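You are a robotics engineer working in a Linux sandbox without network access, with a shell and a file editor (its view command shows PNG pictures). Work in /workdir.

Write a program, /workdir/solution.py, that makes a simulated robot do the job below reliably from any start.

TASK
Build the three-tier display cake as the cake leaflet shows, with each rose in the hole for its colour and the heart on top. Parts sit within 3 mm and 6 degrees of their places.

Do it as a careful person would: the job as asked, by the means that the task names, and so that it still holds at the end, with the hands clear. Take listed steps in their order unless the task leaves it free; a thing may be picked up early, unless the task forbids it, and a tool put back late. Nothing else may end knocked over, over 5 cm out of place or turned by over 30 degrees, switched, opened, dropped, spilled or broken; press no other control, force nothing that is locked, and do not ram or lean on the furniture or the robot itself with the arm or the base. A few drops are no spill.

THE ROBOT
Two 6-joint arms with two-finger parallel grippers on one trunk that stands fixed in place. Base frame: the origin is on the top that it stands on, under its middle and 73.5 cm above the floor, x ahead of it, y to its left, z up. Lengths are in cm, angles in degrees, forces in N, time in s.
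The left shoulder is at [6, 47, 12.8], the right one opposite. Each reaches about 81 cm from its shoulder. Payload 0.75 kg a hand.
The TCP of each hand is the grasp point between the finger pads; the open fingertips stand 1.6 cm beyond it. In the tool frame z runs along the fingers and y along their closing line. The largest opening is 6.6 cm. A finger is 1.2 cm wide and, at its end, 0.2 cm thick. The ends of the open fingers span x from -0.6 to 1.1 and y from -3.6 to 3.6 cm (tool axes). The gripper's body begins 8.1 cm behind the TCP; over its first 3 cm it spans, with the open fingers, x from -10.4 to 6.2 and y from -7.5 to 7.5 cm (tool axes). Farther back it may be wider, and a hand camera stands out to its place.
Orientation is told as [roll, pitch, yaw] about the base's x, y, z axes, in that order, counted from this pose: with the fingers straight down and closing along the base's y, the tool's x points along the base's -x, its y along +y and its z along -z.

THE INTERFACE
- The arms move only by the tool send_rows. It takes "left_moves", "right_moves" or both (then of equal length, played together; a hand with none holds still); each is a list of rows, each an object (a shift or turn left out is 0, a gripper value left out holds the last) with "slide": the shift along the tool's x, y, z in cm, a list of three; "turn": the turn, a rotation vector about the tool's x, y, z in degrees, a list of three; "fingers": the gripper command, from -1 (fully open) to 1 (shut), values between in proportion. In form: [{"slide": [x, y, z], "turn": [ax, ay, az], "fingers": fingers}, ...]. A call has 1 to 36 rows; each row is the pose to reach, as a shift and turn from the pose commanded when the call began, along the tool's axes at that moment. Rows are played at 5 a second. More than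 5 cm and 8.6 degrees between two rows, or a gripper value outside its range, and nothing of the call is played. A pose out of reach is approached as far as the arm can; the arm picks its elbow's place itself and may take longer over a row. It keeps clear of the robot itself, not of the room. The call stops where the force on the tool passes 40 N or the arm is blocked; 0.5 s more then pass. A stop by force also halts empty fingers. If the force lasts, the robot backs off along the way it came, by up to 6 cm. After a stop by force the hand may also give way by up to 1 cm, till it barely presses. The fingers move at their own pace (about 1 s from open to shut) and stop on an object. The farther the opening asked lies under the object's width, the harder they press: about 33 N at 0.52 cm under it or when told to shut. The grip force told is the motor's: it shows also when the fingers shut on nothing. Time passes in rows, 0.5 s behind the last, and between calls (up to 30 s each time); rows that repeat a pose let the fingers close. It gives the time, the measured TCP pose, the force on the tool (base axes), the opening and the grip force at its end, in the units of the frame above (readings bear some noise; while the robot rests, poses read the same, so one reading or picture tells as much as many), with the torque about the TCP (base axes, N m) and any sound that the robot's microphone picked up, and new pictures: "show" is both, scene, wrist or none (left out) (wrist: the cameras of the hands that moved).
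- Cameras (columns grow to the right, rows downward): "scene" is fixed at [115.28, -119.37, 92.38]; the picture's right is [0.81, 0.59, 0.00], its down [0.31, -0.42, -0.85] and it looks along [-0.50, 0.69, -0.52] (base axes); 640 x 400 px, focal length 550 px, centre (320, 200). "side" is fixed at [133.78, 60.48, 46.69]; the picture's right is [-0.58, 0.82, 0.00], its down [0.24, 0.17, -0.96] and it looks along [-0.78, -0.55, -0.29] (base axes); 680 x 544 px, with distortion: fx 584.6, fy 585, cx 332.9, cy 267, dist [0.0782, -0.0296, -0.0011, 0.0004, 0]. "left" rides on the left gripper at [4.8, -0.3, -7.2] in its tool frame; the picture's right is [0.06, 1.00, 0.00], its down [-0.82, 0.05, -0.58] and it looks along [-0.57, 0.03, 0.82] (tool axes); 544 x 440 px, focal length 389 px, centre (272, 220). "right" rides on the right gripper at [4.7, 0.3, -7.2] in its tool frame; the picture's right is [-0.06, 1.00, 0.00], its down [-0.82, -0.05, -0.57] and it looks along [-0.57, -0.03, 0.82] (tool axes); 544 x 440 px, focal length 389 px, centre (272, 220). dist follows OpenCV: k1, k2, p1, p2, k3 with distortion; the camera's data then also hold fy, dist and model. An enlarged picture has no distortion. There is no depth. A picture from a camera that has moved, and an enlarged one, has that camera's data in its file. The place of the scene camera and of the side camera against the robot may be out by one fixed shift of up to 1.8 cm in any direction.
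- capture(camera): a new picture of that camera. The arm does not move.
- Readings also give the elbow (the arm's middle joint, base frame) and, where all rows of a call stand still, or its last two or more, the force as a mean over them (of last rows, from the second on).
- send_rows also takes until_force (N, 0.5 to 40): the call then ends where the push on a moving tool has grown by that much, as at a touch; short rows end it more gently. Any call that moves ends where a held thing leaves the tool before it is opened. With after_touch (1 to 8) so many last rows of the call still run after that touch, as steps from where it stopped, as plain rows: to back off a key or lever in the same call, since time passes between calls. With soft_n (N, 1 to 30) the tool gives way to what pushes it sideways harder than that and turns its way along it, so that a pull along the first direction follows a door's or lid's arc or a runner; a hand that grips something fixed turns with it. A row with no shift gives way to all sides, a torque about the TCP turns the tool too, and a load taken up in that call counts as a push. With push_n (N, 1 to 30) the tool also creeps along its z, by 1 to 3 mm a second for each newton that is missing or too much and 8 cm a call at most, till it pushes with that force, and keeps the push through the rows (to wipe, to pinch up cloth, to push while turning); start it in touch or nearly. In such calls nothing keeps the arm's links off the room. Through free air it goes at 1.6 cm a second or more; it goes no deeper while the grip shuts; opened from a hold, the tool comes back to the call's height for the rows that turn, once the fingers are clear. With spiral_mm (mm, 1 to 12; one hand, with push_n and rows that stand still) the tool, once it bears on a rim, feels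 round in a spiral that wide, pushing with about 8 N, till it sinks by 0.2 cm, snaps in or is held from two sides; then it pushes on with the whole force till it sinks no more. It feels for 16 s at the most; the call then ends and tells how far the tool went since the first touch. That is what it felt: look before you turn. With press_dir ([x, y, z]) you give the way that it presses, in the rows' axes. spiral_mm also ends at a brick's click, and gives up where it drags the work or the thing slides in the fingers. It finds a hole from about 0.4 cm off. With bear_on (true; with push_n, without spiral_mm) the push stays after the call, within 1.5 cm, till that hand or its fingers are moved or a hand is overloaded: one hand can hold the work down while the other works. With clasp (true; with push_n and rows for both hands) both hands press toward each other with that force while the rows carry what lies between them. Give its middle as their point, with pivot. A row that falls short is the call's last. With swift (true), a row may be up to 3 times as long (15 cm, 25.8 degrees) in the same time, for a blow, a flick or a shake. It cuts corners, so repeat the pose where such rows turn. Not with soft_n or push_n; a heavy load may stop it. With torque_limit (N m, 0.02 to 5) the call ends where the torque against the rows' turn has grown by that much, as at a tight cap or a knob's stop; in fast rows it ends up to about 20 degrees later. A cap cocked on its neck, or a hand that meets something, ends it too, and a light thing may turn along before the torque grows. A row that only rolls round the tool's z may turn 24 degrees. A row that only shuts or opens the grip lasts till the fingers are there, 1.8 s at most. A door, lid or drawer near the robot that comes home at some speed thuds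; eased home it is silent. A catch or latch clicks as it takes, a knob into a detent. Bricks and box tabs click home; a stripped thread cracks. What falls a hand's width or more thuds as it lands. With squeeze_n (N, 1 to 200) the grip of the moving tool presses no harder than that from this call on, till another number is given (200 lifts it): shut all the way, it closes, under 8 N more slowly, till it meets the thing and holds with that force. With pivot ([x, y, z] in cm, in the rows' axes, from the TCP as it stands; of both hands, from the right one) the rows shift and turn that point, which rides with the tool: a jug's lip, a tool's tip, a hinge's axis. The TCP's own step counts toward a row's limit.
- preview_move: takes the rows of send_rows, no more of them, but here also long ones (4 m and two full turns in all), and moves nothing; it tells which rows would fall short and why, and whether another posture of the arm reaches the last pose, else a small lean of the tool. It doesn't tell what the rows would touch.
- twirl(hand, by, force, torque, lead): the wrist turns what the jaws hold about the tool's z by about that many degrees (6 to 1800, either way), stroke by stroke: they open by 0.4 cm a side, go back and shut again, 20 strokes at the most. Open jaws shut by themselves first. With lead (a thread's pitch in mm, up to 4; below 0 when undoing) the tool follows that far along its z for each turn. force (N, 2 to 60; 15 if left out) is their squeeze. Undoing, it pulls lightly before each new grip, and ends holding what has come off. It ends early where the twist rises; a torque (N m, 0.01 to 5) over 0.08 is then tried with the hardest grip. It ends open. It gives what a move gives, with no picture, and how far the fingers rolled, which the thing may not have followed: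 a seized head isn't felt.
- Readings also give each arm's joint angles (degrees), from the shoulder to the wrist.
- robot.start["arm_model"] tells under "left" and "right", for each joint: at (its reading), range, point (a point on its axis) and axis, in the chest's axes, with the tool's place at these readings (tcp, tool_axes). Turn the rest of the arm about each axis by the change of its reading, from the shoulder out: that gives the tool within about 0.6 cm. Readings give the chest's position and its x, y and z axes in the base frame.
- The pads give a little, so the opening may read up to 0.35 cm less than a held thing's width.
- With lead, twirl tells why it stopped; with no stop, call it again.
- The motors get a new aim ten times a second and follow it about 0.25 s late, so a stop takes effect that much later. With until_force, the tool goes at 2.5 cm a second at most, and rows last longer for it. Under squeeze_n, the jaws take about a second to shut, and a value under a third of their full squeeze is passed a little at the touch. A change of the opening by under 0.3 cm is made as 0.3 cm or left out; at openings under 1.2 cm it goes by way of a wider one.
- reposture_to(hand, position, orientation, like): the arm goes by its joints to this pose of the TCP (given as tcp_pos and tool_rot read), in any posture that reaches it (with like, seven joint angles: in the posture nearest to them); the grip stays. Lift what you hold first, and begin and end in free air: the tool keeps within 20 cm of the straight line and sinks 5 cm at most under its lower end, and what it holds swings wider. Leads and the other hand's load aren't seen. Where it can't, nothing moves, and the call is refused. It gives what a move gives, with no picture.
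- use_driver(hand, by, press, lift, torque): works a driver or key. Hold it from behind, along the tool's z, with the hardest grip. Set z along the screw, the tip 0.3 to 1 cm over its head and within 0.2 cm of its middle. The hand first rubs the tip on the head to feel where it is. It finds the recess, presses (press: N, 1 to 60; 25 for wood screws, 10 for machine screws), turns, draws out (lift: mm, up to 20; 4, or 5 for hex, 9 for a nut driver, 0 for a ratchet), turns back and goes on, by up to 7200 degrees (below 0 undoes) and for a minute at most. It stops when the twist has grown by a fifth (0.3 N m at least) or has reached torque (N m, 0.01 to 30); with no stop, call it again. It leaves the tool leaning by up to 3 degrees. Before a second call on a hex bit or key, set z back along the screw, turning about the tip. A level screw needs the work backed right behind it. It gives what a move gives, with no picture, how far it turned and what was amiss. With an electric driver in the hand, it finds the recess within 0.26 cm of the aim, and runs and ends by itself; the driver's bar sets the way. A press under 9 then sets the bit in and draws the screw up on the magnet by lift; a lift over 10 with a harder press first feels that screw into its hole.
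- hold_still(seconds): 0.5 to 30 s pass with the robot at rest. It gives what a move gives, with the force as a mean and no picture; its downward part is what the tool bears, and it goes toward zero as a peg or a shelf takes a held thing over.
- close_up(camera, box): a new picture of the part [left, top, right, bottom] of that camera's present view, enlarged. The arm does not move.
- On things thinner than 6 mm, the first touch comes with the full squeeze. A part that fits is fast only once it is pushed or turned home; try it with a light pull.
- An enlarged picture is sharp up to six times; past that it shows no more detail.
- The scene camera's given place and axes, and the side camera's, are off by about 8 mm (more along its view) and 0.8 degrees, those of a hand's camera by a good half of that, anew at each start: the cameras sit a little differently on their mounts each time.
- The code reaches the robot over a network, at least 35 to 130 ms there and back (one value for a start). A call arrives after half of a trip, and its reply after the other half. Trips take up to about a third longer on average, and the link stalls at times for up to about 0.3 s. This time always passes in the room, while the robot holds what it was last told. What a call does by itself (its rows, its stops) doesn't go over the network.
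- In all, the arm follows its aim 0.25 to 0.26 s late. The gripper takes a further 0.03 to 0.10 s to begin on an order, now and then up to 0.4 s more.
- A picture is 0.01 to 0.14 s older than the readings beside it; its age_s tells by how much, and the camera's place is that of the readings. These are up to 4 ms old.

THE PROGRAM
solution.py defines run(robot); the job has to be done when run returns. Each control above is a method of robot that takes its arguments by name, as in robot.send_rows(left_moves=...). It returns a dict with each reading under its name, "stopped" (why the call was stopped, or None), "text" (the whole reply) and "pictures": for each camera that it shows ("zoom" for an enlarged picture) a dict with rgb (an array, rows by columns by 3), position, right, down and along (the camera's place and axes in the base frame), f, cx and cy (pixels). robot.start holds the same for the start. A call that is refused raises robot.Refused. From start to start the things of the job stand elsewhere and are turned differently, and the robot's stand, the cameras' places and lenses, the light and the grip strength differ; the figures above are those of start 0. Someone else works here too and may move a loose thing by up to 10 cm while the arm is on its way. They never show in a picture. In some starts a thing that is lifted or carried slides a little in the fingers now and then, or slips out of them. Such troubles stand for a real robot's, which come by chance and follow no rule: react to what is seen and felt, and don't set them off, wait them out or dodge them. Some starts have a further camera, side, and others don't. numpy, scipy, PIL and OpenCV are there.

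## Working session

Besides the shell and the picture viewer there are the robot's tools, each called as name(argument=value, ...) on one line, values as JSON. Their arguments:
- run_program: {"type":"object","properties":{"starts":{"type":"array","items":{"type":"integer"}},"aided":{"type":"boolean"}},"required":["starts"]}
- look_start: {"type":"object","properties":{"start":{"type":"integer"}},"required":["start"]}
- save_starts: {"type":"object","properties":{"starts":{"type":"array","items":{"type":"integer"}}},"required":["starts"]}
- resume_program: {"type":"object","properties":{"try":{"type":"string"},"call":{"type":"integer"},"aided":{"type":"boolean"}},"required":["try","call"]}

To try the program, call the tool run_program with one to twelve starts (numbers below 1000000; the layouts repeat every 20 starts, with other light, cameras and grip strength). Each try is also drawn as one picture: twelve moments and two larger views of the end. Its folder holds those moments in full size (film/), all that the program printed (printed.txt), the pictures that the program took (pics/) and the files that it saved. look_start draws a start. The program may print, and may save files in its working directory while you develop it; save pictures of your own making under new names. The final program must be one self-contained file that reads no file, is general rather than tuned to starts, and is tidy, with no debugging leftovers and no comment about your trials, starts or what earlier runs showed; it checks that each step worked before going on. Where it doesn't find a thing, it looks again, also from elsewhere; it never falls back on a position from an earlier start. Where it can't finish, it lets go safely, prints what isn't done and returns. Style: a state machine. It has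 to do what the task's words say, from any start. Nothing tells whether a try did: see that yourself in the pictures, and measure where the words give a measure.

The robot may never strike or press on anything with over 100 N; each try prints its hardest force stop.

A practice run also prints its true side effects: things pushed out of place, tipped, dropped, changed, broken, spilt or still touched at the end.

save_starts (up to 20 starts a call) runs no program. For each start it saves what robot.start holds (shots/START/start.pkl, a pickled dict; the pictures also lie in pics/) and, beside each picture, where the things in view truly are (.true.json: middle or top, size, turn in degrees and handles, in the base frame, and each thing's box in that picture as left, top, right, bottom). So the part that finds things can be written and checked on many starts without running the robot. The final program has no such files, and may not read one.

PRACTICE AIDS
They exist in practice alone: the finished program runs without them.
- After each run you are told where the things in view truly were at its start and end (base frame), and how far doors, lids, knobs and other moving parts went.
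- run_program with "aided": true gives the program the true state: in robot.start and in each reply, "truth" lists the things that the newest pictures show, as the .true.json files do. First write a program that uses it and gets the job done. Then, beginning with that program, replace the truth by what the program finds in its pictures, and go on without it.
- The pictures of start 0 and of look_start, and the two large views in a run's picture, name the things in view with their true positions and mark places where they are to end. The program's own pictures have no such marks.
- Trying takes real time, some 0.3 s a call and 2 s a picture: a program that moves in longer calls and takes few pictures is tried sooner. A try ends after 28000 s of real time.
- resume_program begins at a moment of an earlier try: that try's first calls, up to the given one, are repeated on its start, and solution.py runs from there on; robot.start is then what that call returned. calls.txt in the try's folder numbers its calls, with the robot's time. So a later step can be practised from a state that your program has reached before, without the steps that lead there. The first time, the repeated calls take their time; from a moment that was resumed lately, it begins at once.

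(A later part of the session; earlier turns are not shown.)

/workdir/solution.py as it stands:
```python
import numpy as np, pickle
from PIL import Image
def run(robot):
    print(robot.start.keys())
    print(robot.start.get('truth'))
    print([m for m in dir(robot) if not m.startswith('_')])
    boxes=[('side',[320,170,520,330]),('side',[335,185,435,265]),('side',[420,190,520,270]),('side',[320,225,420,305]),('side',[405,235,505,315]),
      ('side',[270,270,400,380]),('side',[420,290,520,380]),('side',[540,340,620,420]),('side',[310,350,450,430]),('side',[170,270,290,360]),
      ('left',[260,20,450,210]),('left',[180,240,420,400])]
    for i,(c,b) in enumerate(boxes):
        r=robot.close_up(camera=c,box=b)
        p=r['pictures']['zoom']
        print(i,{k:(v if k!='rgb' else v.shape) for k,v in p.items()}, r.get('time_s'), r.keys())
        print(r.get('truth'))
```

View /workdir/v/a.png

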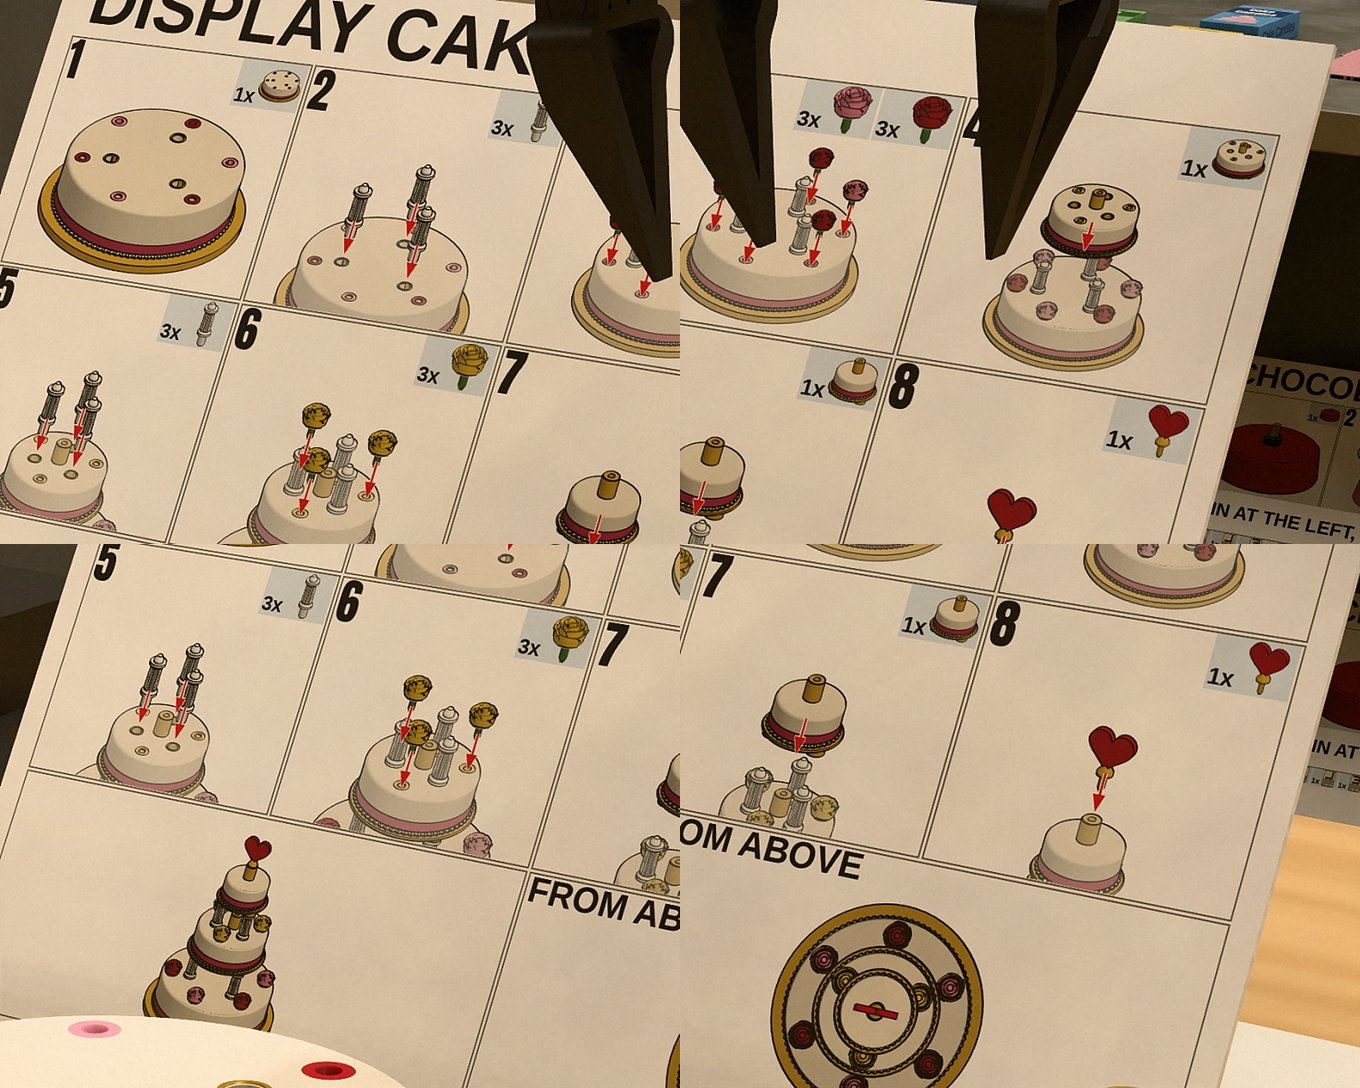

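View /workdir/v/b.png

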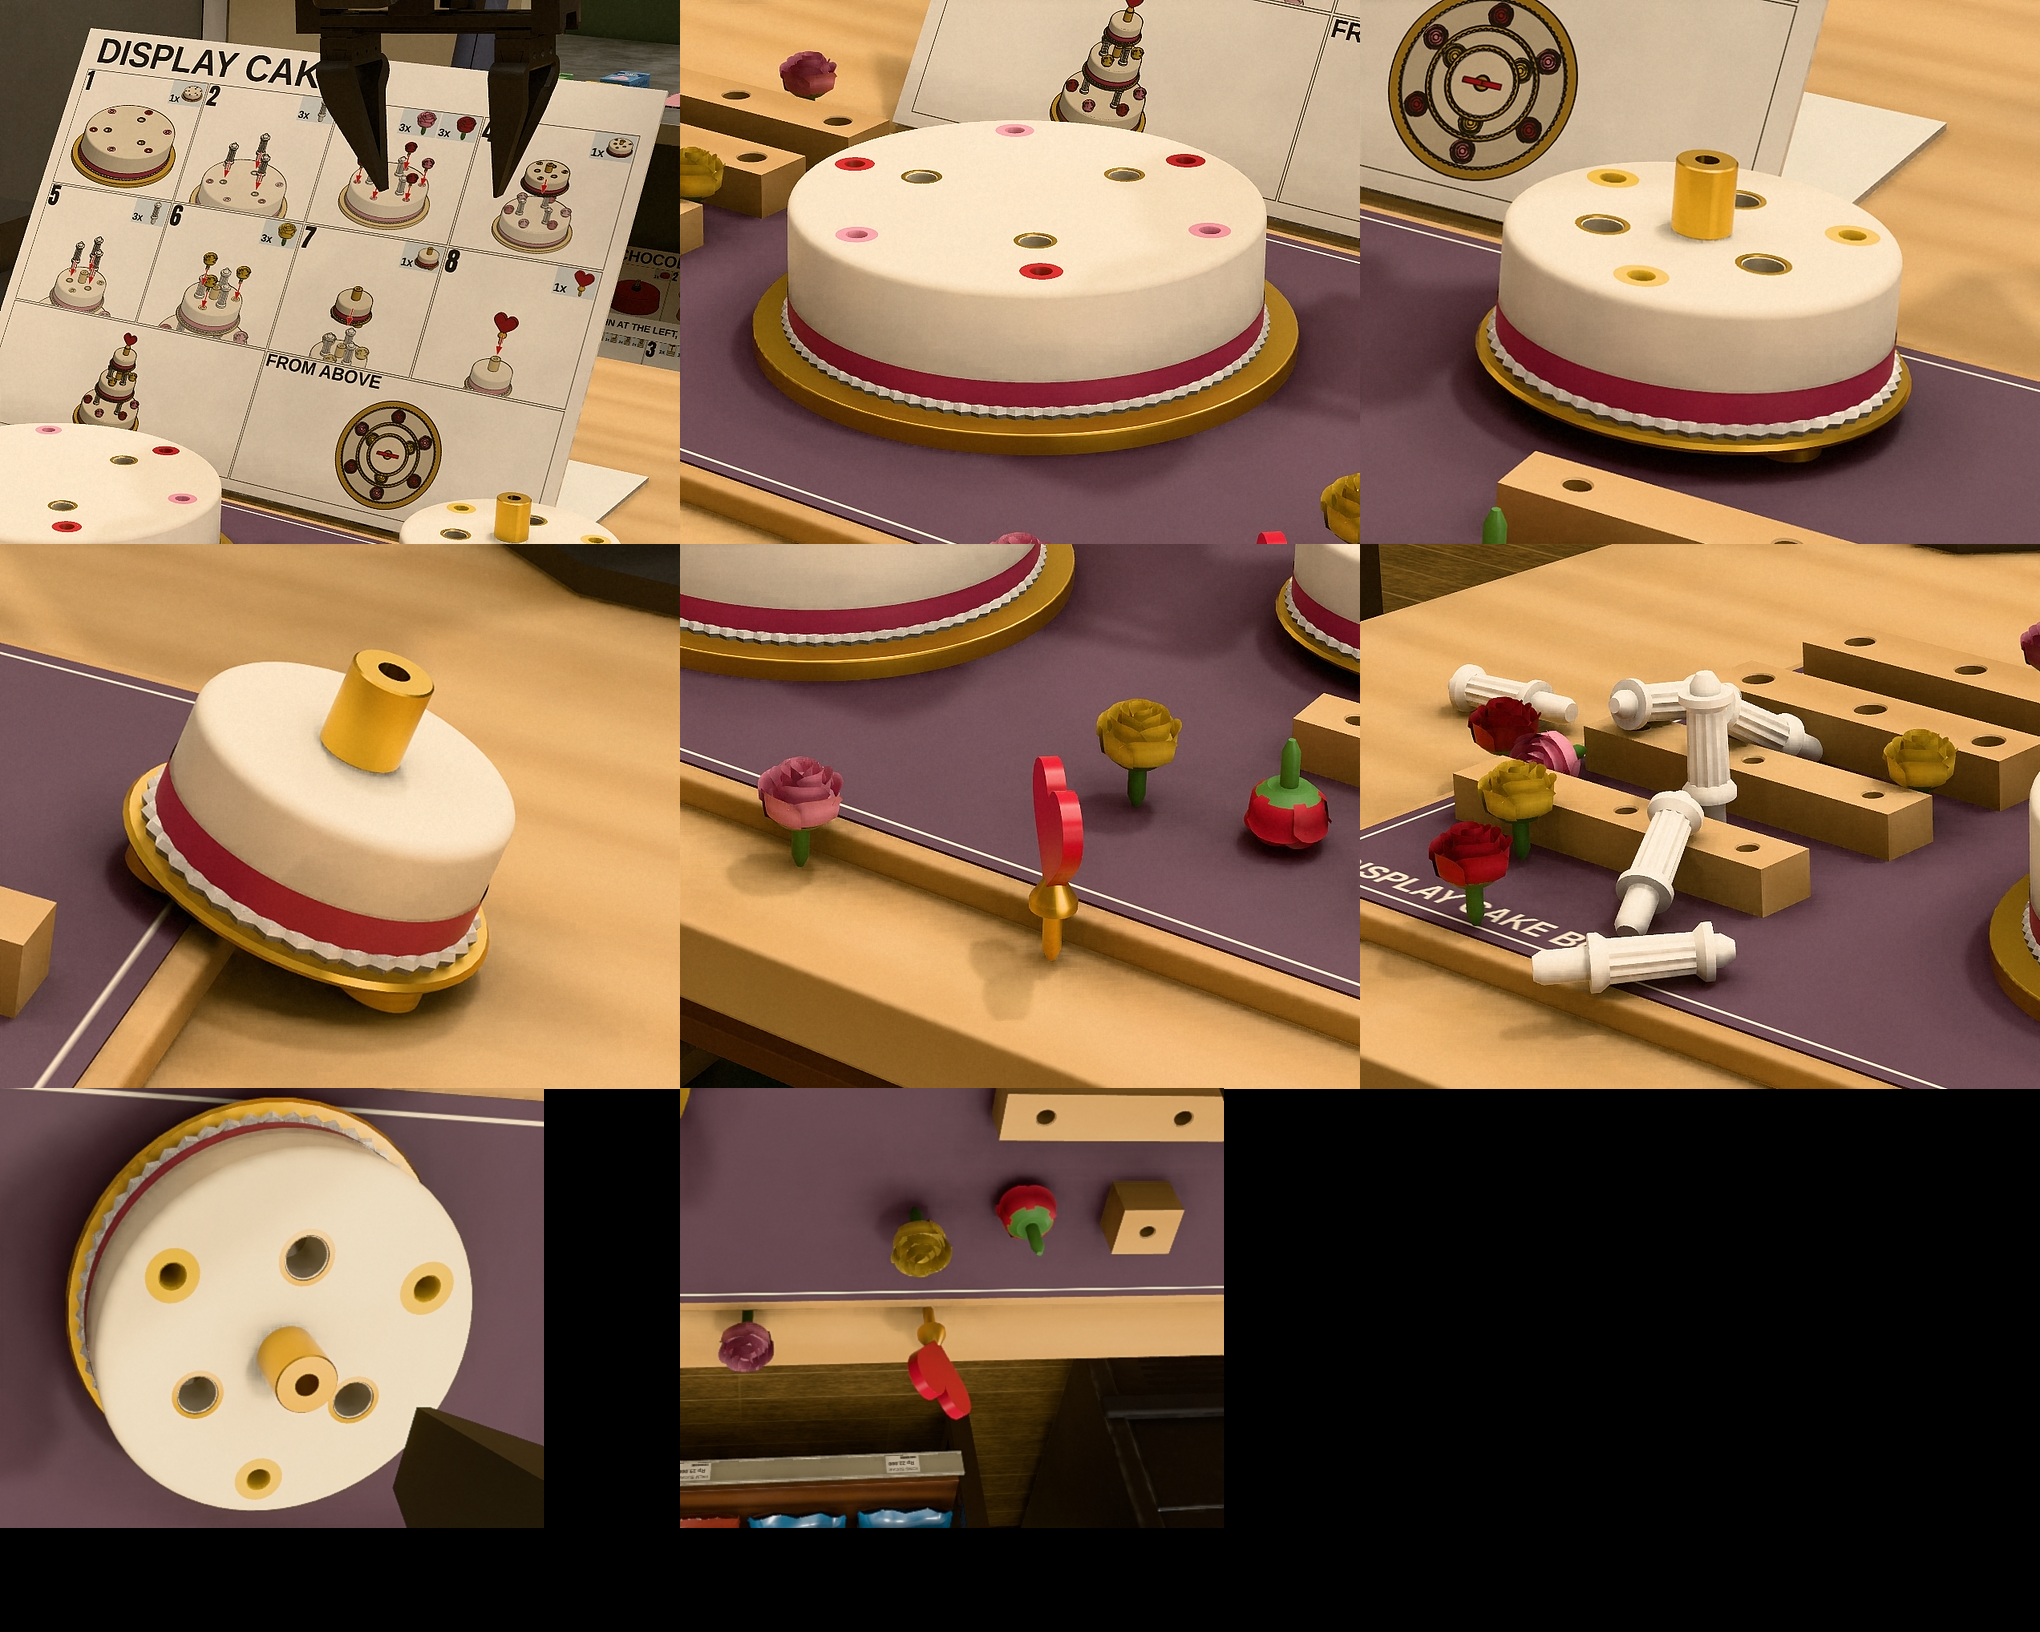

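View /workdir/runs/003_start0/film.png

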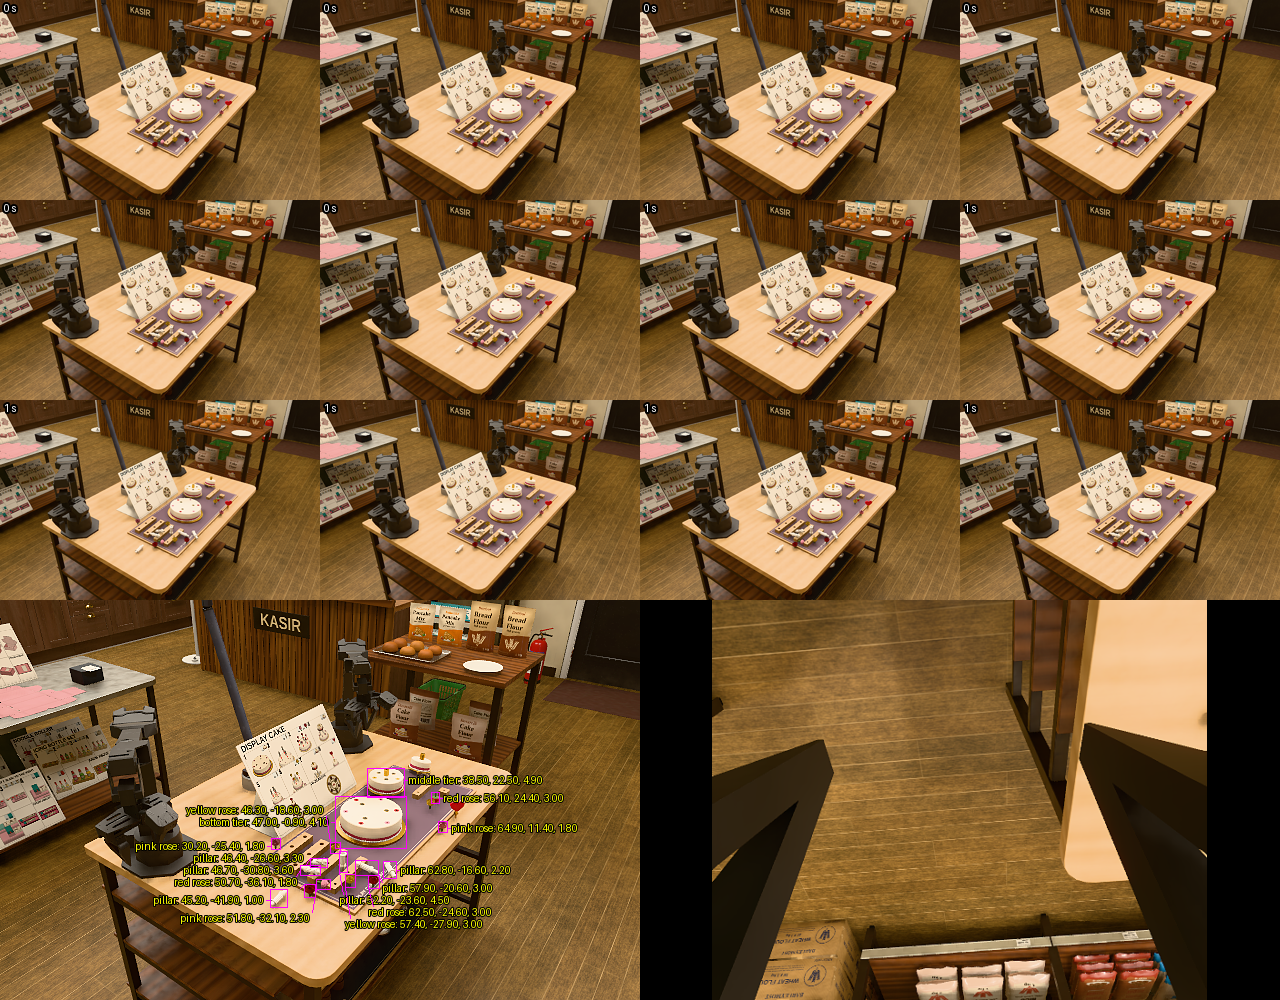

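```bash
cd /workdir; cat > tab2.py <<'E'
import json,glob,pickle,numpy as np
from collections import Counter
C=Counter()
for s in range(20):
    al={}
    for f in sorted(glob.glob(f'shots/{s}/pics/*.true.json')):
        for t in json.load(open(f))['things']: al[(t['name'],tuple(t['centre']))]=t
    d=pickle.load(open(f'shots/{s}/start.pkl','rb'))
    T=list(al.values())
    g=lambda n:[t for t in T if n in t['name']]
    b=g('bottom')[0]; m=g('middle')[0]
    print(s,'B',b['centre'][:2],b['yaw'],'M',m['centre'],m['yaw'],m['tilt'],'P',[t['tilt'] for t in g('pillar') if t['tilt']],'R',[t['tilt'] for t in g('rose') if t['tilt']],'x',min(t['centre'][0] for t in T),max(t['centre'][0] for t in T),'y',min(t['centre'][1] for t in T),max(t['centre'][1] for t in T),'cam',d['pictures']['scene']['position'].round(),d['left_tcp_pos'],d['right_tcp_pos'])
E
python3 tab2.py; python3 -c "
from PIL import Image
W=Image.new('RGB',(500*4,300*3))
for i in range(10):
    im=Image.open(f'shots/{10+i}/pics/000_scene.png').crop((70,70,570,370)); W.paste(im,((i%4)*500,(i//4)*300))
W.save('v/a.png')
"
```

```text
0 B [47.0, -0.9] 69.0 M [38.5, 22.5, 4.9] 90.0 0 P [78, 65, 90, 57, 90] R [180, 85] x 30.2 64.9 y -41.9 24.4 cam [ 115. -119.   92.] [32.5, 13.89, 24.35] [34.07, -70.24, 27.31]
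1 B [42.5, -2.5] 90.0 M [38.5, 17.5, 4.9] 90.0 0 P [99] R [85] x 28.5 64.5 y -50.4 28.8 cam [103.  89.  95.] [27.72, 7.99, 27.74] [31.11, -16.67, 26.6]
2 B [53.5, 2.1] 96.0 M [43.5, 22.5, 4.9] 90.0 0 P [] R [25, 42, 85] x 36.5 69.5 y -36.1 27.7 cam [ 95. -73.  95.] [31.79, 15.49, 24.41] [32.9, -71.48, 23.44]
3 B [57.4, 0.5] 90.0 M [43.5, 22.5, 4.9] 90.0 0 P [90] R [63] x 31.8 69.5 y -40.2 41.5 cam [84. 73. 67.] [32.21, 14.52, 24.36] [32.87, -12.69, 24.35]
4 B [42.5, -2.5] 90.0 M [38.5, 17.5, 4.9] 90.0 0 P [54] R [63] x 30.1 61.8 y -39.6 20.1 cam [100.  55.  63.] [33.74, 10.37, 24.25] [37.48, -26.13, 24.36]
5 B [42.5, -2.5] 90.0 M [38.4, 29.4, 4.9] 91.0 0 P [] R [85, 26] x 30.4 64.2 y -41.2 31.3 cam [109. -77. 100.] [32.99, 12.7, 27.48] [31.84, -15.13, 24.31]
6 B [42.5, -2.5] 90.0 M [38.5, 17.5, 4.9] 90.0 0 P [] R [85] x 30.5 63.2 y -39.7 17.5 cam [96. 55. 77.] [31.51, 16.17, 27.95] [31.37, -16.12, 24.35]
7 B [42.9, -2.2] 90.0 M [38.9, 17.8, 4.9] 90.0 0 P [] R [8] x 30.4 63.8 y -41.0 31.3 cam [110.  75. 103.] [32.42, 14.04, 24.28] [32.99, -71.33, 23.34]
8 B [47.4, -5.1] 32.0 M [38.5, 17.5, 4.9] 90.0 0 P [55] R [] x 30.1 64.8 y -41.1 34.0 cam [74. 68. 71.] [34.08, 8.95, 24.28] [29.85, -18.78, 24.52]
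9 B [42.5, 2.5] 90.0 M [40.7, 23.4, 4.9] 47.0 0 P [55] R [] x 31.9 63.0 y -35.4 23.4 cam [ 97. -46.  80.] [30.85, 17.42, 24.36] [33.41, -11.0, 24.26]
10 B [53.4, 0.2] -17.0 M [43.5, 22.5, 4.9] 90.0 0 P [99, 90, 90, 57] R [85, 85, 180] x 30.2 69.8 y -41.7 41.1 cam [ 91. -59.  86.] [32.87, 12.91, 24.38] [33.24, -11.52, 24.36]
11 B [42.5, -2.5] 90.0 M [37.4, 17.8, 4.9] 95.0 0 P [55, 90] R [] x 30.3 64.7 y -41.2 20.7 cam [ 83. -60.  86.] [33.5, 11.09, 24.22] [31.24, -16.35, 24.28]
12 B [42.5, 2.5] 90.0 M [41.5, 23.6, 4.9] 92.0 0 P [] R [133] x 31.2 63.6 y -35.0 35.4 cam [91. 42. 93.] [30.27, 18.3, 24.32] [34.31, -7.56, 24.14]
13 B [42.5, -2.5] 90.0 M [38.5, 18.3, 4.9] 80.0 0 P [90, 90] R [43] x 33.0 63.2 y -50.6 18.3 cam [74. 59. 85.] [33.25, 11.79, 24.23] [31.61, -72.83, 23.3]
14 B [47.5, 2.5] 90.0 M [43.5, 22.5, 4.9] 90.0 0 P [99, 58] R [180, 85] x 29.1 65.9 y -35.4 32.7 cam [129.  73.  88.] [35.2, 22.53, 24.29] [28.0, -6.6, 28.62]
15 B [53.3, -4.6] -50.0 M [40.2, 18.0, 4.9] 90.0 0 P [99] R [85] x 30.1 64.0 y -40.4 33.0 cam [73. 57. 88.] [32.83, 12.86, 24.42] [31.47, -15.9, 24.39]
16 B [47.5, 2.5] 90.0 M [43.5, 22.5, 4.9] 90.0 0 P [] R [180] x 36.4 68.9 y -36.4 40.3 cam [81. 45. 92.] [32.29, 14.24, 24.26] [32.52, -13.38, 24.33]
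17 B [47.5, 2.5] 90.0 M [43.5, 22.5, 4.9] 90.0 0 P [90] R [85] x 36.5 69.5 y -41.7 39.3 cam [79. 70. 71.] [30.6, 17.83, 24.31] [32.23, -14.24, 28.1]
18 B [42.5, -2.5] 90.0 M [39.8, 18.0, 4.9] -162.0 0 P [] R [133] x 31.6 64.5 y -40.1 28.6 cam [88. 32. 97.] [33.47, 11.16, 24.25] [31.05, -73.35, 23.52]
19 B [42.5, -2.5] 90.0 M [38.5, 17.5, 4.9] 90.0 0 P [] R [180] x 32.7 62.1 y -43.0 17.5 cam [97. 59. 73.] [31.78, 15.63, 27.77] [33.01, -12.21, 24.27]
```

View /workdir/v/a.png

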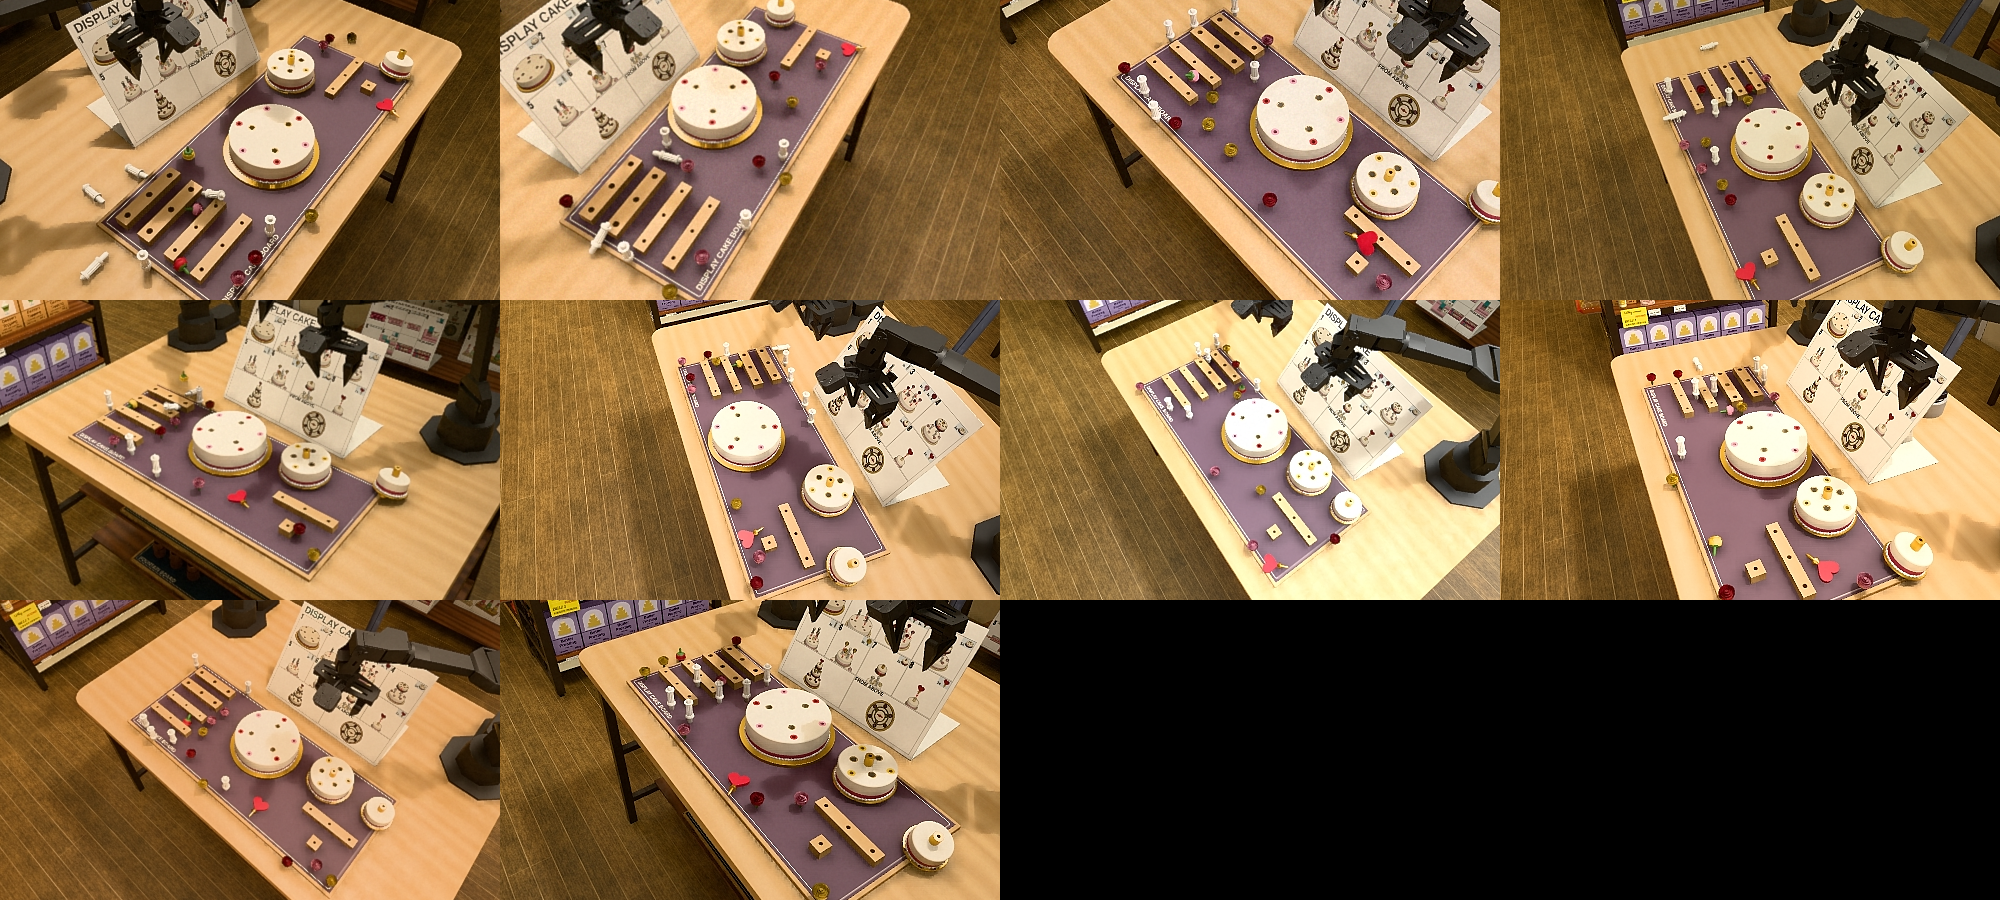

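```bash
cd /workdir; mkdir -p exp; cat > exp/base.py <<'E'
import numpy as np, pickle, time
from scipy.spatial.transform import Rotation as Rot
R0=np.diag([-1.,1,-1])
def rpy2R(r): return Rot.from_euler('xyz',r,degrees=True).as_matrix()@R0
def R2rpy(R): return Rot.from_matrix(R@R0).as_euler('xyz',degrees=True)
def rv(R): return Rot.from_matrix(R).as_rotvec(degrees=True)
def Rv(v): return Rot.from_rotvec(v,degrees=True).as_matrix()
def tool(az,tilt,roll=0):
    return Rv([0,0,az])@Rv([0,-tilt,0])@R0@Rv([0,0,roll])
LOG=[]
def keep(tag,r,**k):
    d={a:b for a,b in r.items() if a not in('pictures',)}
    d['pictures']={c:{a:b for a,b in p.items() if a!='rgb'} for c,p in r.get('pictures',{}).items()}
    d.update(tag=tag,wall=time.time(),**k); LOG.append(d)
def save(): pickle.dump(LOG,open('log.pkl','wb'))
class Arm:
    def __init__(s,robot,side):
        s.r=robot; s.side=side; s.last=robot.start; s.p=np.array(robot.start[side+'_tcp_pos']); s.R=rpy2R(robot.start[side+'_tool_rot']); s.g=-1
    def meas(s): return np.array(s.last[s.side+'_tcp_pos']),rpy2R(s.last[s.side+'_tool_rot'])
    def repost(s,p,R,**k):
        s.last=s.r.reposture_to(hand=s.side,position=[float(x) for x in p],orientation=[float(x) for x in R2rpy(R)],**k); s.p=np.array(p,float); s.R=R
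        keep('repost',s.last,p=s.p,R=s.R,side=s.side); return s.last
    def rows(s,poses,tag='rows',**k):
        rows=[dict(slide=[float(x) for x in s.R.T@(np.array(p)-s.p)],turn=[float(x) for x in rv(s.R.T@R)],fingers=float(g)) for p,R,g in poses]
        s.last=s.r.send_rows(**{s.side+'_moves':rows},**k); s.p=np.array(poses[-1][0],float); s.R=poses[-1][1]; s.g=poses[-1][2]
        keep(tag,s.last,p=s.p,R=s.R,side=s.side); return s.last
    def go(s,p=None,R=None,g=None,step=3.,ang=7.,hold=0,**k):
        p=s.p if p is None else np.array(p,float); R=s.R if R is None else R; g=s.g if g is None else g
        w=rv(s.R.T@R); n=max(1,int(np.ceil(max(np.linalg.norm(p-s.p)/step,np.linalg.norm(w)/ang))))
        P=[(s.p+(p-s.p)*i/n,s.R@Rv(w*i/n),g) for i in range(1,n+1)]+[(p,R,g)]*hold
        while len(P)>36:
            s.rows(P[:36]); P=P[36:]
        return s.rows(P,**k)
    def err(s):
        p,R=s.meas(); return np.round(p-s.p,2),np.round(rv(R@s.R.T),1)
    def rep(s,tag=''):
        print(tag,'cmd',s.p.round(2),'err',*s.err(),'F',s.last[s.side+'_ft_force'],'q',s.last[s.side+'_joint angles'],'w',s.last[s.side+'_gripper_width'],'t',s.last['time_s'],s.last['stopped'])
E
cat > exp/e1.py <<'E'
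def run(robot):
    t0=time.time()
    L=Arm(robot,'left'); R=Arm(robot,'right')
    r=L.repost([36,20,32],tool(-40,20)); print(r['text']); L.rep(); print('wall',time.time()-t0)
    r=R.repost([40,-25,30],tool(30,20)); R.rep()
    r=R.go([46,-12,30],tool(0,0),show='wrist'); print(r['text']); R.rep(); print('wall',time.time()-t0)
    r=R.go(hold=3); R.rep('hold')
    for d in ([.1,0,0],[.1,0,0],[.1,0,0],[.2,0,0],[.5,0,0],[-.1,0,0],[-.1,0,0],[-.2,0,0],[-.5,0,0],[-.5,0,0],[0,0,.2],[0,0,.2],[0,0,.5],[0,0,.5],[0,0,-.2],[0,0,-.2],[0,0,-.5],[0,0,-.5]):
        R.go(R.p+d); R.rep(str(d))
    print('wall',time.time()-t0)
    L.go([50,15,33],tool(-90,55),show='both'); L.rep()
    robot.close_up(camera='side',box=[260,40,460,200])
    R.go(R=tool(90,0),show='both');robot.capture(camera='left'); R.rep()
    R.go(R=tool(0,0),g=1,hold=5,show='both');robot.capture(camera='left'); R.rep()
    print('wall',time.time()-t0)
    print(robot.preview_move(right_moves=[dict(slide=[-30,0,0])])['text'])
    save()
E
cat exp/base.py exp/e1.py > solution.py
```

```text
(no output)
```

run_program(starts=[1])

```text
start 1: the program ran to its end; ended at 30 s after 29 calls; force stops 0; side effects: none; picture: runs/004_start1/film.png
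truly, at the start (base frame, cm): bottom tier middle [42.5, -2.5, 4.1], turned 90.0 degrees; pillar middle [52.9, -17.3, 4.5], turned 60.0 degrees; pillar middle [62.7, -16.3, 4.5], turned 25.0 degrees; pillar middle [28.5, -26.5, 1.4], turned 91.0 degrees; pillar middle [30.3, -31.1, 3.3], turned -85.0 degrees; pillar middle [41.2, -20.2, 4.5], turned 64.0 degrees; red rose middle [62.3, -50.4, 1.1], turned -16.0 degrees; red rose middle [55.9, -10.5, 3.0], turned -107.0 degrees; middle tier middle [38.5, 17.5, 4.9], turned 90.0 degrees; red rose middle [49.3, 11.6, 3.0], turned -99.0 degrees; pink rose middle [63.8, -21.3, 3.0], turned 47.0 degrees; pink rose middle [63.6, -7.0, 3.0], turned 115.0 degrees; pillar middle [60.5, -36.3, 4.5], turned 42.0 degrees; pink rose middle [57.4, 28.8, 3.0], turned -10.0 degrees; yellow rose middle [56.6, 5.1, 3.0], turned 12.0 degrees; yellow rose middle [64.5, -11.5, 1.8], turned -172.0 degrees
truly, at the end (base frame, cm): bottom tier middle [42.5, -2.5, 4.1], turned 90.0 degrees; pillar middle [52.9, -17.3, 4.5], turned 60.0 degrees; pillar middle [62.7, -16.3, 4.5], turned 25.0 degrees; pillar middle [28.5, -26.5, 1.4], turned 91.0 degrees; pillar middle [30.3, -31.1, 3.3], turned -85.0 degrees; pillar middle [41.2, -20.2, 4.5], turned 64.0 degrees; red rose middle [62.3, -50.4, 1.1], turned -16.0 degrees; red rose middle [55.9, -10.5, 3.0], turned -107.0 degrees; middle tier middle [38.5, 17.5, 4.9], turned 90.0 degrees; red rose middle [49.3, 11.6, 3.0], turned -99.0 degrees; pink rose middle [63.8, -21.3, 3.0], turned 47.0 degrees; pink rose middle [63.6, -7.0, 3.0], turned 115.0 degrees; pillar middle [60.5, -36.3, 4.5], turned 42.0 degrees; pink rose middle [57.4, 28.8, 3.0], turned -10.0 degrees; yellow rose middle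 [56.6, 5.1, 3.0], turned 12.0 degrees; yellow rose middle [64.5, -11.5, 1.8], turned -172.0 degrees
.2 -3.7  8.4] F [4.0, 1.7, 2.1] q [39.8, 38.8, 0.0, 19.8, -2.3, 118.3, 30.3] w 6.59 t 11.2 None
[-0.2, 0, 0] cmd [ 46.6 -12.   30. ] err [-1.79 -3.55 -1.89] [ 0.2 -3.7  8.3] F [4.5, 3.7, 2.9] q [39.8, 36.9, 0.0, 23.6, -2.3, 116.5, 30.4] w 6.59 t 11.9 None
[-0.5, 0, 0] cmd [ 46.1 -12.   30. ] err [-1.71 -3.58 -1.88] [ 0.2 -3.8  8.3] F [4.6, 3.7, 2.4] q [40.1, 34.5, 0.0, 28.0, -2.3, 114.4, 30.9] w 6.59 t 12.7 None
[-0.5, 0, 0] cmd [ 45.6 -12.   30. ] err [-1.73 -3.69 -1.93] [ 0.3 -3.8  8.1] F [3.4, 3.2, 3.0] q [40.4, 32.1, 0.0, 32.3, -2.2, 112.5, 31.4] w 6.59 t 13.4 None
[0, 0, 0.2] cmd [ 45.6 -12.   30.2] err [-1.96 -3.82 -1.76] [ 0.1 -3.5  8. ] F [-1.9, -1.7, -3.1] q [40.4, 32.1, 0.0, 31.5, -2.1, 113.5, 31.4] w 6.59 t 14.2 None
[0, 0, 0.2] cmd [ 45.6 -12.   30.4] err [-2.03 -3.87 -1.61] [ 0.3 -3.7  8. ] F [-2.8, -1.9, -2.0] q [40.4, 32.1, 0.0, 30.9, -2.1, 114.0, 31.4] w 6.59 t 15.0 None
[0, 0, 0.5] cmd [ 45.6 -12.   30.9] err [-2.17 -4.03 -1.16] [ 0.7 -4.1  7.9] F [-3.2, -3.3, -3.1] q [40.4, 32.7, 0.0, 27.7, -2.1, 116.0, 31.4] w 6.59 t 15.7 None
[0, 0, 0.5] cmd [ 45.6 -12.   31.4] err [-2.18 -3.99 -1.13] [ 0.7 -4.1  7.8] F [-3.6, -2.8, -2.0] q [40.4, 34.9, 0.0, 22.5, -2.1, 119.0, 31.4] w 6.59 t 16.5 None
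[0, 0, -0.2] cmd [ 45.6 -12.   31.2] err [-1.92 -3.77 -1.66] [ 0.5 -3.8  7.9] F [3.2, 1.5, 1.8] q [40.4, 35.1, 0.0, 23.7, -2.1, 117.9, 31.4] w 6.59 t 17.3 None
[0, 0, -0.2] cmd [ 45.6 -12.   31. ] err [-1.8  -3.67 -1.96] [ 0.2 -3.5  7.9] F [5.1, 2.6, 3.1] q [40.4, 35.1, 0.0, 24.9, -2.1, 117.2, 31.4] w 6.59 t 18.0 None
[0, 0, -0.5] cmd [ 45.6 -12.   30.5] err [-1.85 -3.74 -1.89] [ 0.3 -3.6  8. ] F [4.7, 2.5, 2.7] q [40.4, 33.1, 0.0, 29.4, -2.1, 114.5, 31.4] w 6.59 t 18.8 None
[0, 0, -0.5] cmd [ 45.6 -12.   30. ] err [-1.77 -3.71 -1.92] [ 0.2 -3.6  8.1] F [4.8, 3.8, 2.5] q [40.4, 32.1, 0.0, 32.2, -2.1, 112.7, 31.4] w 6.59 t 19.6 None
wall 19.456014156341553
 cmd [50. 15. 33.] err [ 0.05 -0.03 -1.3 ] [1.3 1.7 0.3] F [-2.9, 1.4, -2.2] q [19.8, 23.9, 0.0, 55.2, 50.4, 81.7, -67.8] w 6.59 t 21.9 None
 cmd [ 45.6 -12.   30. ] err [-2.01 -3.81 -1.68] [ 0.2 -3.6  7.4] F [-2.3, -1.8, -2.7] q [40.5, 31.5, 0.0, 32.8, -2.2, 112.7, -57.9] w 6.59 t 25.1 None
 cmd [ 45.6 -12.   30. ] err [-1.88 -3.68 -1.93] [ 0.4 -3.7  8.1] F [0.9, 2.0, 0.4] q [40.5, 31.5, 0.0, 33.3, -2.1, 112.0, 31.6] w 0.0 t 29.4 None
wall 33.78534936904907
right hand would fall short: row 1 (row 1: the arm is stretched; short by 28.6 cm and 0.0 degrees; no clear posture reaches the last pose from here)
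```

```bash
cd /workdir; head -62 runs/004_start1/printed.txt | cut -c1-220; ls runs/004_start1 runs/004_start1/pics | grep -v json | tr '\n' ' '
```

```text
time_s: 1.5
left_tcp_pos: [36.19, 19.6, 30.99]
left_tool_rot: [-0.2, -18.3, -39.5]
left_ft_force: [1.9, -1.7, 2.7]
left_moment: [-0.01, 0.05, 0.04]
left_gripper_width: 6.59
left_gripper_force: 0.1
left_joint angles: [42.6, -1.2, 0.0, 77.6, -0.8, 85.3, 2.9]
left_elbow: [9.9, 43.38, 42.89]
right_tcp_pos: [31.12, -16.67, 26.6]
right_tool_rot: [-1.1, 0.7, 0.3]
right_ft_force: [0.2, 0.2, -0.1]
right_moment: [0.02, 0.01, -0.03]
right_gripper_width: 6.59
right_gripper_force: 0.1
right_joint angles: [50.4, 8.4, 0.0, 72.1, -0.1, 100.8, 50.1]
right_elbow: [12.49, -39.1, 41.58]
chest position: [-0.0, -0.0, 12.8]
chest axes: [[1.0, 0.0, 0.0], [0.0, 1.0, 0.0], [0.0, 0.0, 1.0]]
 cmd [36. 20. 32.] err [ 0.19 -0.4  -1.01] [0.9 1.4 0.4] F [1.9, -1.7, 2.7] q [42.6, -1.2, 0.0, 77.6, -0.8, 85.3, 2.9] w 6.59 t 1.5 None
wall 1.5059826374053955
 cmd [ 40. -25.  30.] err [ 0.13  0.35 -1.06] [-0.7  1.6  0.1] F [2.6, 2.6, 2.6] q [33.7, -1.9, 0.0, 82.5, -1.0, 81.2, 3.7] w 6.59 t 2.9 None
time_s: 4.5
left_tcp_pos: [36.19, 19.62, 30.96]
left_tool_rot: [-0.1, -18.3, -39.6]
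left_ft_force: [1.1, -1.6, 2.2]
left_moment: [0.02, 0.03, 0.03]
left_gripper_width: 6.59
left_gripper_force: 0.0
left_joint angles: [42.6, -1.2, 0.0, 77.7, -0.8, 85.3, 2.9]
left_elbow: [9.9, 43.38, 42.89]
right_tcp_pos: [44.64, -15.67, 29.09]
right_tool_rot: [0.2, -4.3, 8.3]
right_ft_force: [-2.7, -1.6, -1.4]
right_moment: [0.03, -0.07, 0.01]
right_gripper_width: 6.59
right_gripper_force: 0.0
right_joint angles: [39.8, 38.6, 0.0, 18.1, -2.3, 119.6, 30.3]
right_elbow: [23.91, -31.99, 32.5]
right hand out of reach, approached as far as the arm can: row 5 (row 5: the arm is stretched; short by 1.5 cm and 4.0 degrees)
right joints allow a turn about the tool's z of: [140.0, -200.0]
chest position: [-0.0, -0.0, 12.8]
chest axes: [[1.0, 0.0, 0.0], [0.0, 1.0, 0.0], [0.0, 0.0, 1.0]]
 cmd [ 46. -12.  30.] err [-1.36 -3.67 -0.91] [ 0.5 -4.3  8.3] F [-2.7, -1.6, -1.4] q [39.8, 38.6, 0.0, 18.1, -2.3, 119.6, 30.3] w 6.59 t 4.5 None
wall 4.953851699829102
hold cmd [ 46. -12.  30.] err [-1.36 -3.67 -0.9 ] [ 0.5 -4.3  8.3] F [0.4, -0.9, -0.5] q [39.8, 38.7, 0.0, 17.9, -2.3, 119.6, 30.3] w 6.59 t 5.8 None
[0.1, 0, 0] cmd [ 46.1 -12.   30. ] err [-1.46 -3.67 -0.9 ] [ 0.5 -4.3  8.3] F [-1.1, -0.1, -1.3] q [39.8, 38.7, 0.0, 17.9, -2.3, 119.6, 30.3] w 6.59 t 6.6 None
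[0.1, 0, 0] cmd [ 46.2 -12.   30. ] err [-1.56 -3.66 -0.89] [ 0.6 -4.3  8.3] F [-2.4, -1.9, -1.7] q [39.8, 38.7, 0.0, 17.7, -2.3, 119.7, 30.3] w 6.59 t 7.4 None
[0.1, 0, 0] cmd [ 46.3 -12.   30. ] err [-1.56 -3.61 -0.93] [ 0.6 -4.3  8.2] F [-2.8, -1.6, -0.9] q [39.8, 39.7, 0.0, 16.0, -2.3, 120.5, 30.3] w 6.59 t 8.1 None
[0.2, 0, 0] cmd [ 46.5 -12.   30. ] err [-1.75 -3.61 -0.93] [ 0.6 -4.3  8.2] F [-2.1, -1.8, 0.0] q [39.8, 39.7, 0.0, 16.0, -2.3, 120.5, 30.3] w 6.59 t 8.9 None
[0.5, 0, 0] cmd [ 47. -12.  30.] err [-2.24 -3.6  -0.97] [ 0.6 -4.3  8.2] F [-1.8, -2.0, -1.8] q [39.8, 39.8, 0.0, 16.0, -2.3, 120.5, 30.3] w 6.59 t 9.7 None
[-0.1, 0, 0] cmd [ 46.9 -12.   30. ] err [-2.09 -3.54 -0.98] [ 0.6 -4.5  8.2] F [-0.2, 0.7, 0.5] q [39.8, 39.8, 0.0, 16.0, -2.3, 120.3, 30.3] w 6.59 t 10.4 None
[-0.1, 0, 0] cmd [ 46.8 -12.   30. ] err [-1.85 -3.43 -1.86] [ 0.2 -3.7  8.4] F [4.0, 1.7, 2.1] q [39.8, 38.8, 0.0, 19.8, -2.3, 118.3, 30.3] w 6.59 t 11.2 None
[-0.2, 0, 0] cmd [ 46.6 -12.   30. ] err [-1.79 -3.55 -1.89] [ 0.2 -3.7  8.3] F [4.5, 3.7, 2.9] q [39.8, 36.9, 0.0, 23.6, -2.3, 116.5, 30.4] w 6.59 t 11.9 None
[-0.5, 0, 0] cmd [ 46.1 -12.   30. ] err [-1.71 -3.58 -1.88] [ 0.2 -3.8  8.3] F [4.6, 3.7, 2.4] q [40.1, 34.5, 0.0, 28.0, -2.3, 114.4, 30.9] w 6.59 t 12.7 None
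[-0.5, 0, 0] cmd [ 45.6 -12.   30. ] err [-1.73 -3.69 -1.93] [ 0.3 -3.8  8.1] F [3.4, 3.2, 3.0] q [40.4, 32.1, 0.0, 32.3, -2.2, 112.5, 31.4] w 6.59 t 13.4 None
[0, 0, 0.2] cmd [ 45.6 -12.   30.2] err [-1.96 -3.82 -1.76] [ 0.1 -3.5  8. ] F [-1.9, -1.7, -3.1] q [40.4, 32.1, 0.0, 31.5, -2.1, 113.5, 31.4] w 6.59 t 14.2 None
[0, 0, 0.2] cmd [ 45.6 -12.   30.4] err [-2.03 -3.87 -1.61] [ 0.3 -3.7  8. ] F [-2.8, -1.9, -2.0] q [40.4, 32.1, 0.0, 30.9, -2.1, 114.0, 31.4] w 6.59 t 15.0 None
[0, 0, 0.5] cmd [ 45.6 -12.   30.9] err [-2.17 -4.03 -1.16] [ 0.7 -4.1  7.9] F [-3.2, -3.3, -3.1] q [40.4, 32.7, 0.0, 27.7, -2.1, 116.0, 31.4] w 6.59 t 15.7 None
[0, 0, 0.5] cmd [ 45.6 -12.   31.4] err [-2.18 -3.99 -1.13] [ 0.7 -4.1  7.8] F [-3.6, -2.8, -2.0] q [40.4, 34.9, 0.0, 22.5, -2.1, 119.0, 31.4] w 6.59 t 16.5 None
[0, 0, -0.2] cmd [ 45.6 -12.   31.2] err [-1.92 -3.77 -1.66] [ 0.5 -3.8  7.9] F [3.2, 1.5, 1.8] q [40.4, 35.1, 0.0, 23.7, -2.1, 117.9, 31.4] w 6.59 t 17.3 None
[0, 0, -0.2] cmd [ 45.6 -12.   31. ] err [-1.8  -3.67 -1.96] [ 0.2 -3.5  7.9] F [5.1, 2.6, 3.1] q [40.4, 35.1, 0.0, 24.9, -2.1, 117.2, 31.4] w 6.59 t 18.0 None
runs/004_start1: calls.txt film film.png log.pkl pics printed.txt solution.py  runs/004_start1/pics: 000_left.png 000_right.png 000_scene.png 000_side.png 003_right.png 026_left.png 026_scene.png 027_zoom.png 028_right.png 028_scene.png 029_left.png 030_right.png 030_scene.png 031_left.png 
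```

```bash
cd /workdir; cat > mont.py <<'E'
import sys
from PIL import Image, ImageDraw
def mont(fs,out,cols=3,scale=1.0):
    ims=[Image.open(f).convert('RGB') for f in fs]
    w=int(max(i.width for i in ims)*scale); h=int(max(i.height for i in ims)*scale)
    W=Image.new('RGB',(w*min(cols,len(ims)),h*((len(ims)+cols-1)//cols)))
    for i,(im,f) in enumerate(zip(ims,fs)):
        if scale!=1: im=im.resize((int(im.width*scale),int(im.height*scale)),Image.LANCZOS)
        ImageDraw.Draw(im).text((3,3),f.split('/')[-1],fill=(0,255,255))
        W.paste(im,((i%cols)*w,(i//cols)*h))
    W.save(out)
if __name__=='__main__':
    mont(sys.argv[4:],sys.argv[1],int(sys.argv[2]),float(sys.argv[3]))
E
cd runs/004_start1/pics; python3 ../../../mont.py ../../../v/a.png 3 1 003_right.png 026_left.png 027_zoom.png 029_left.png 030_right.png 031_left.png
```

```text
(no output)
```

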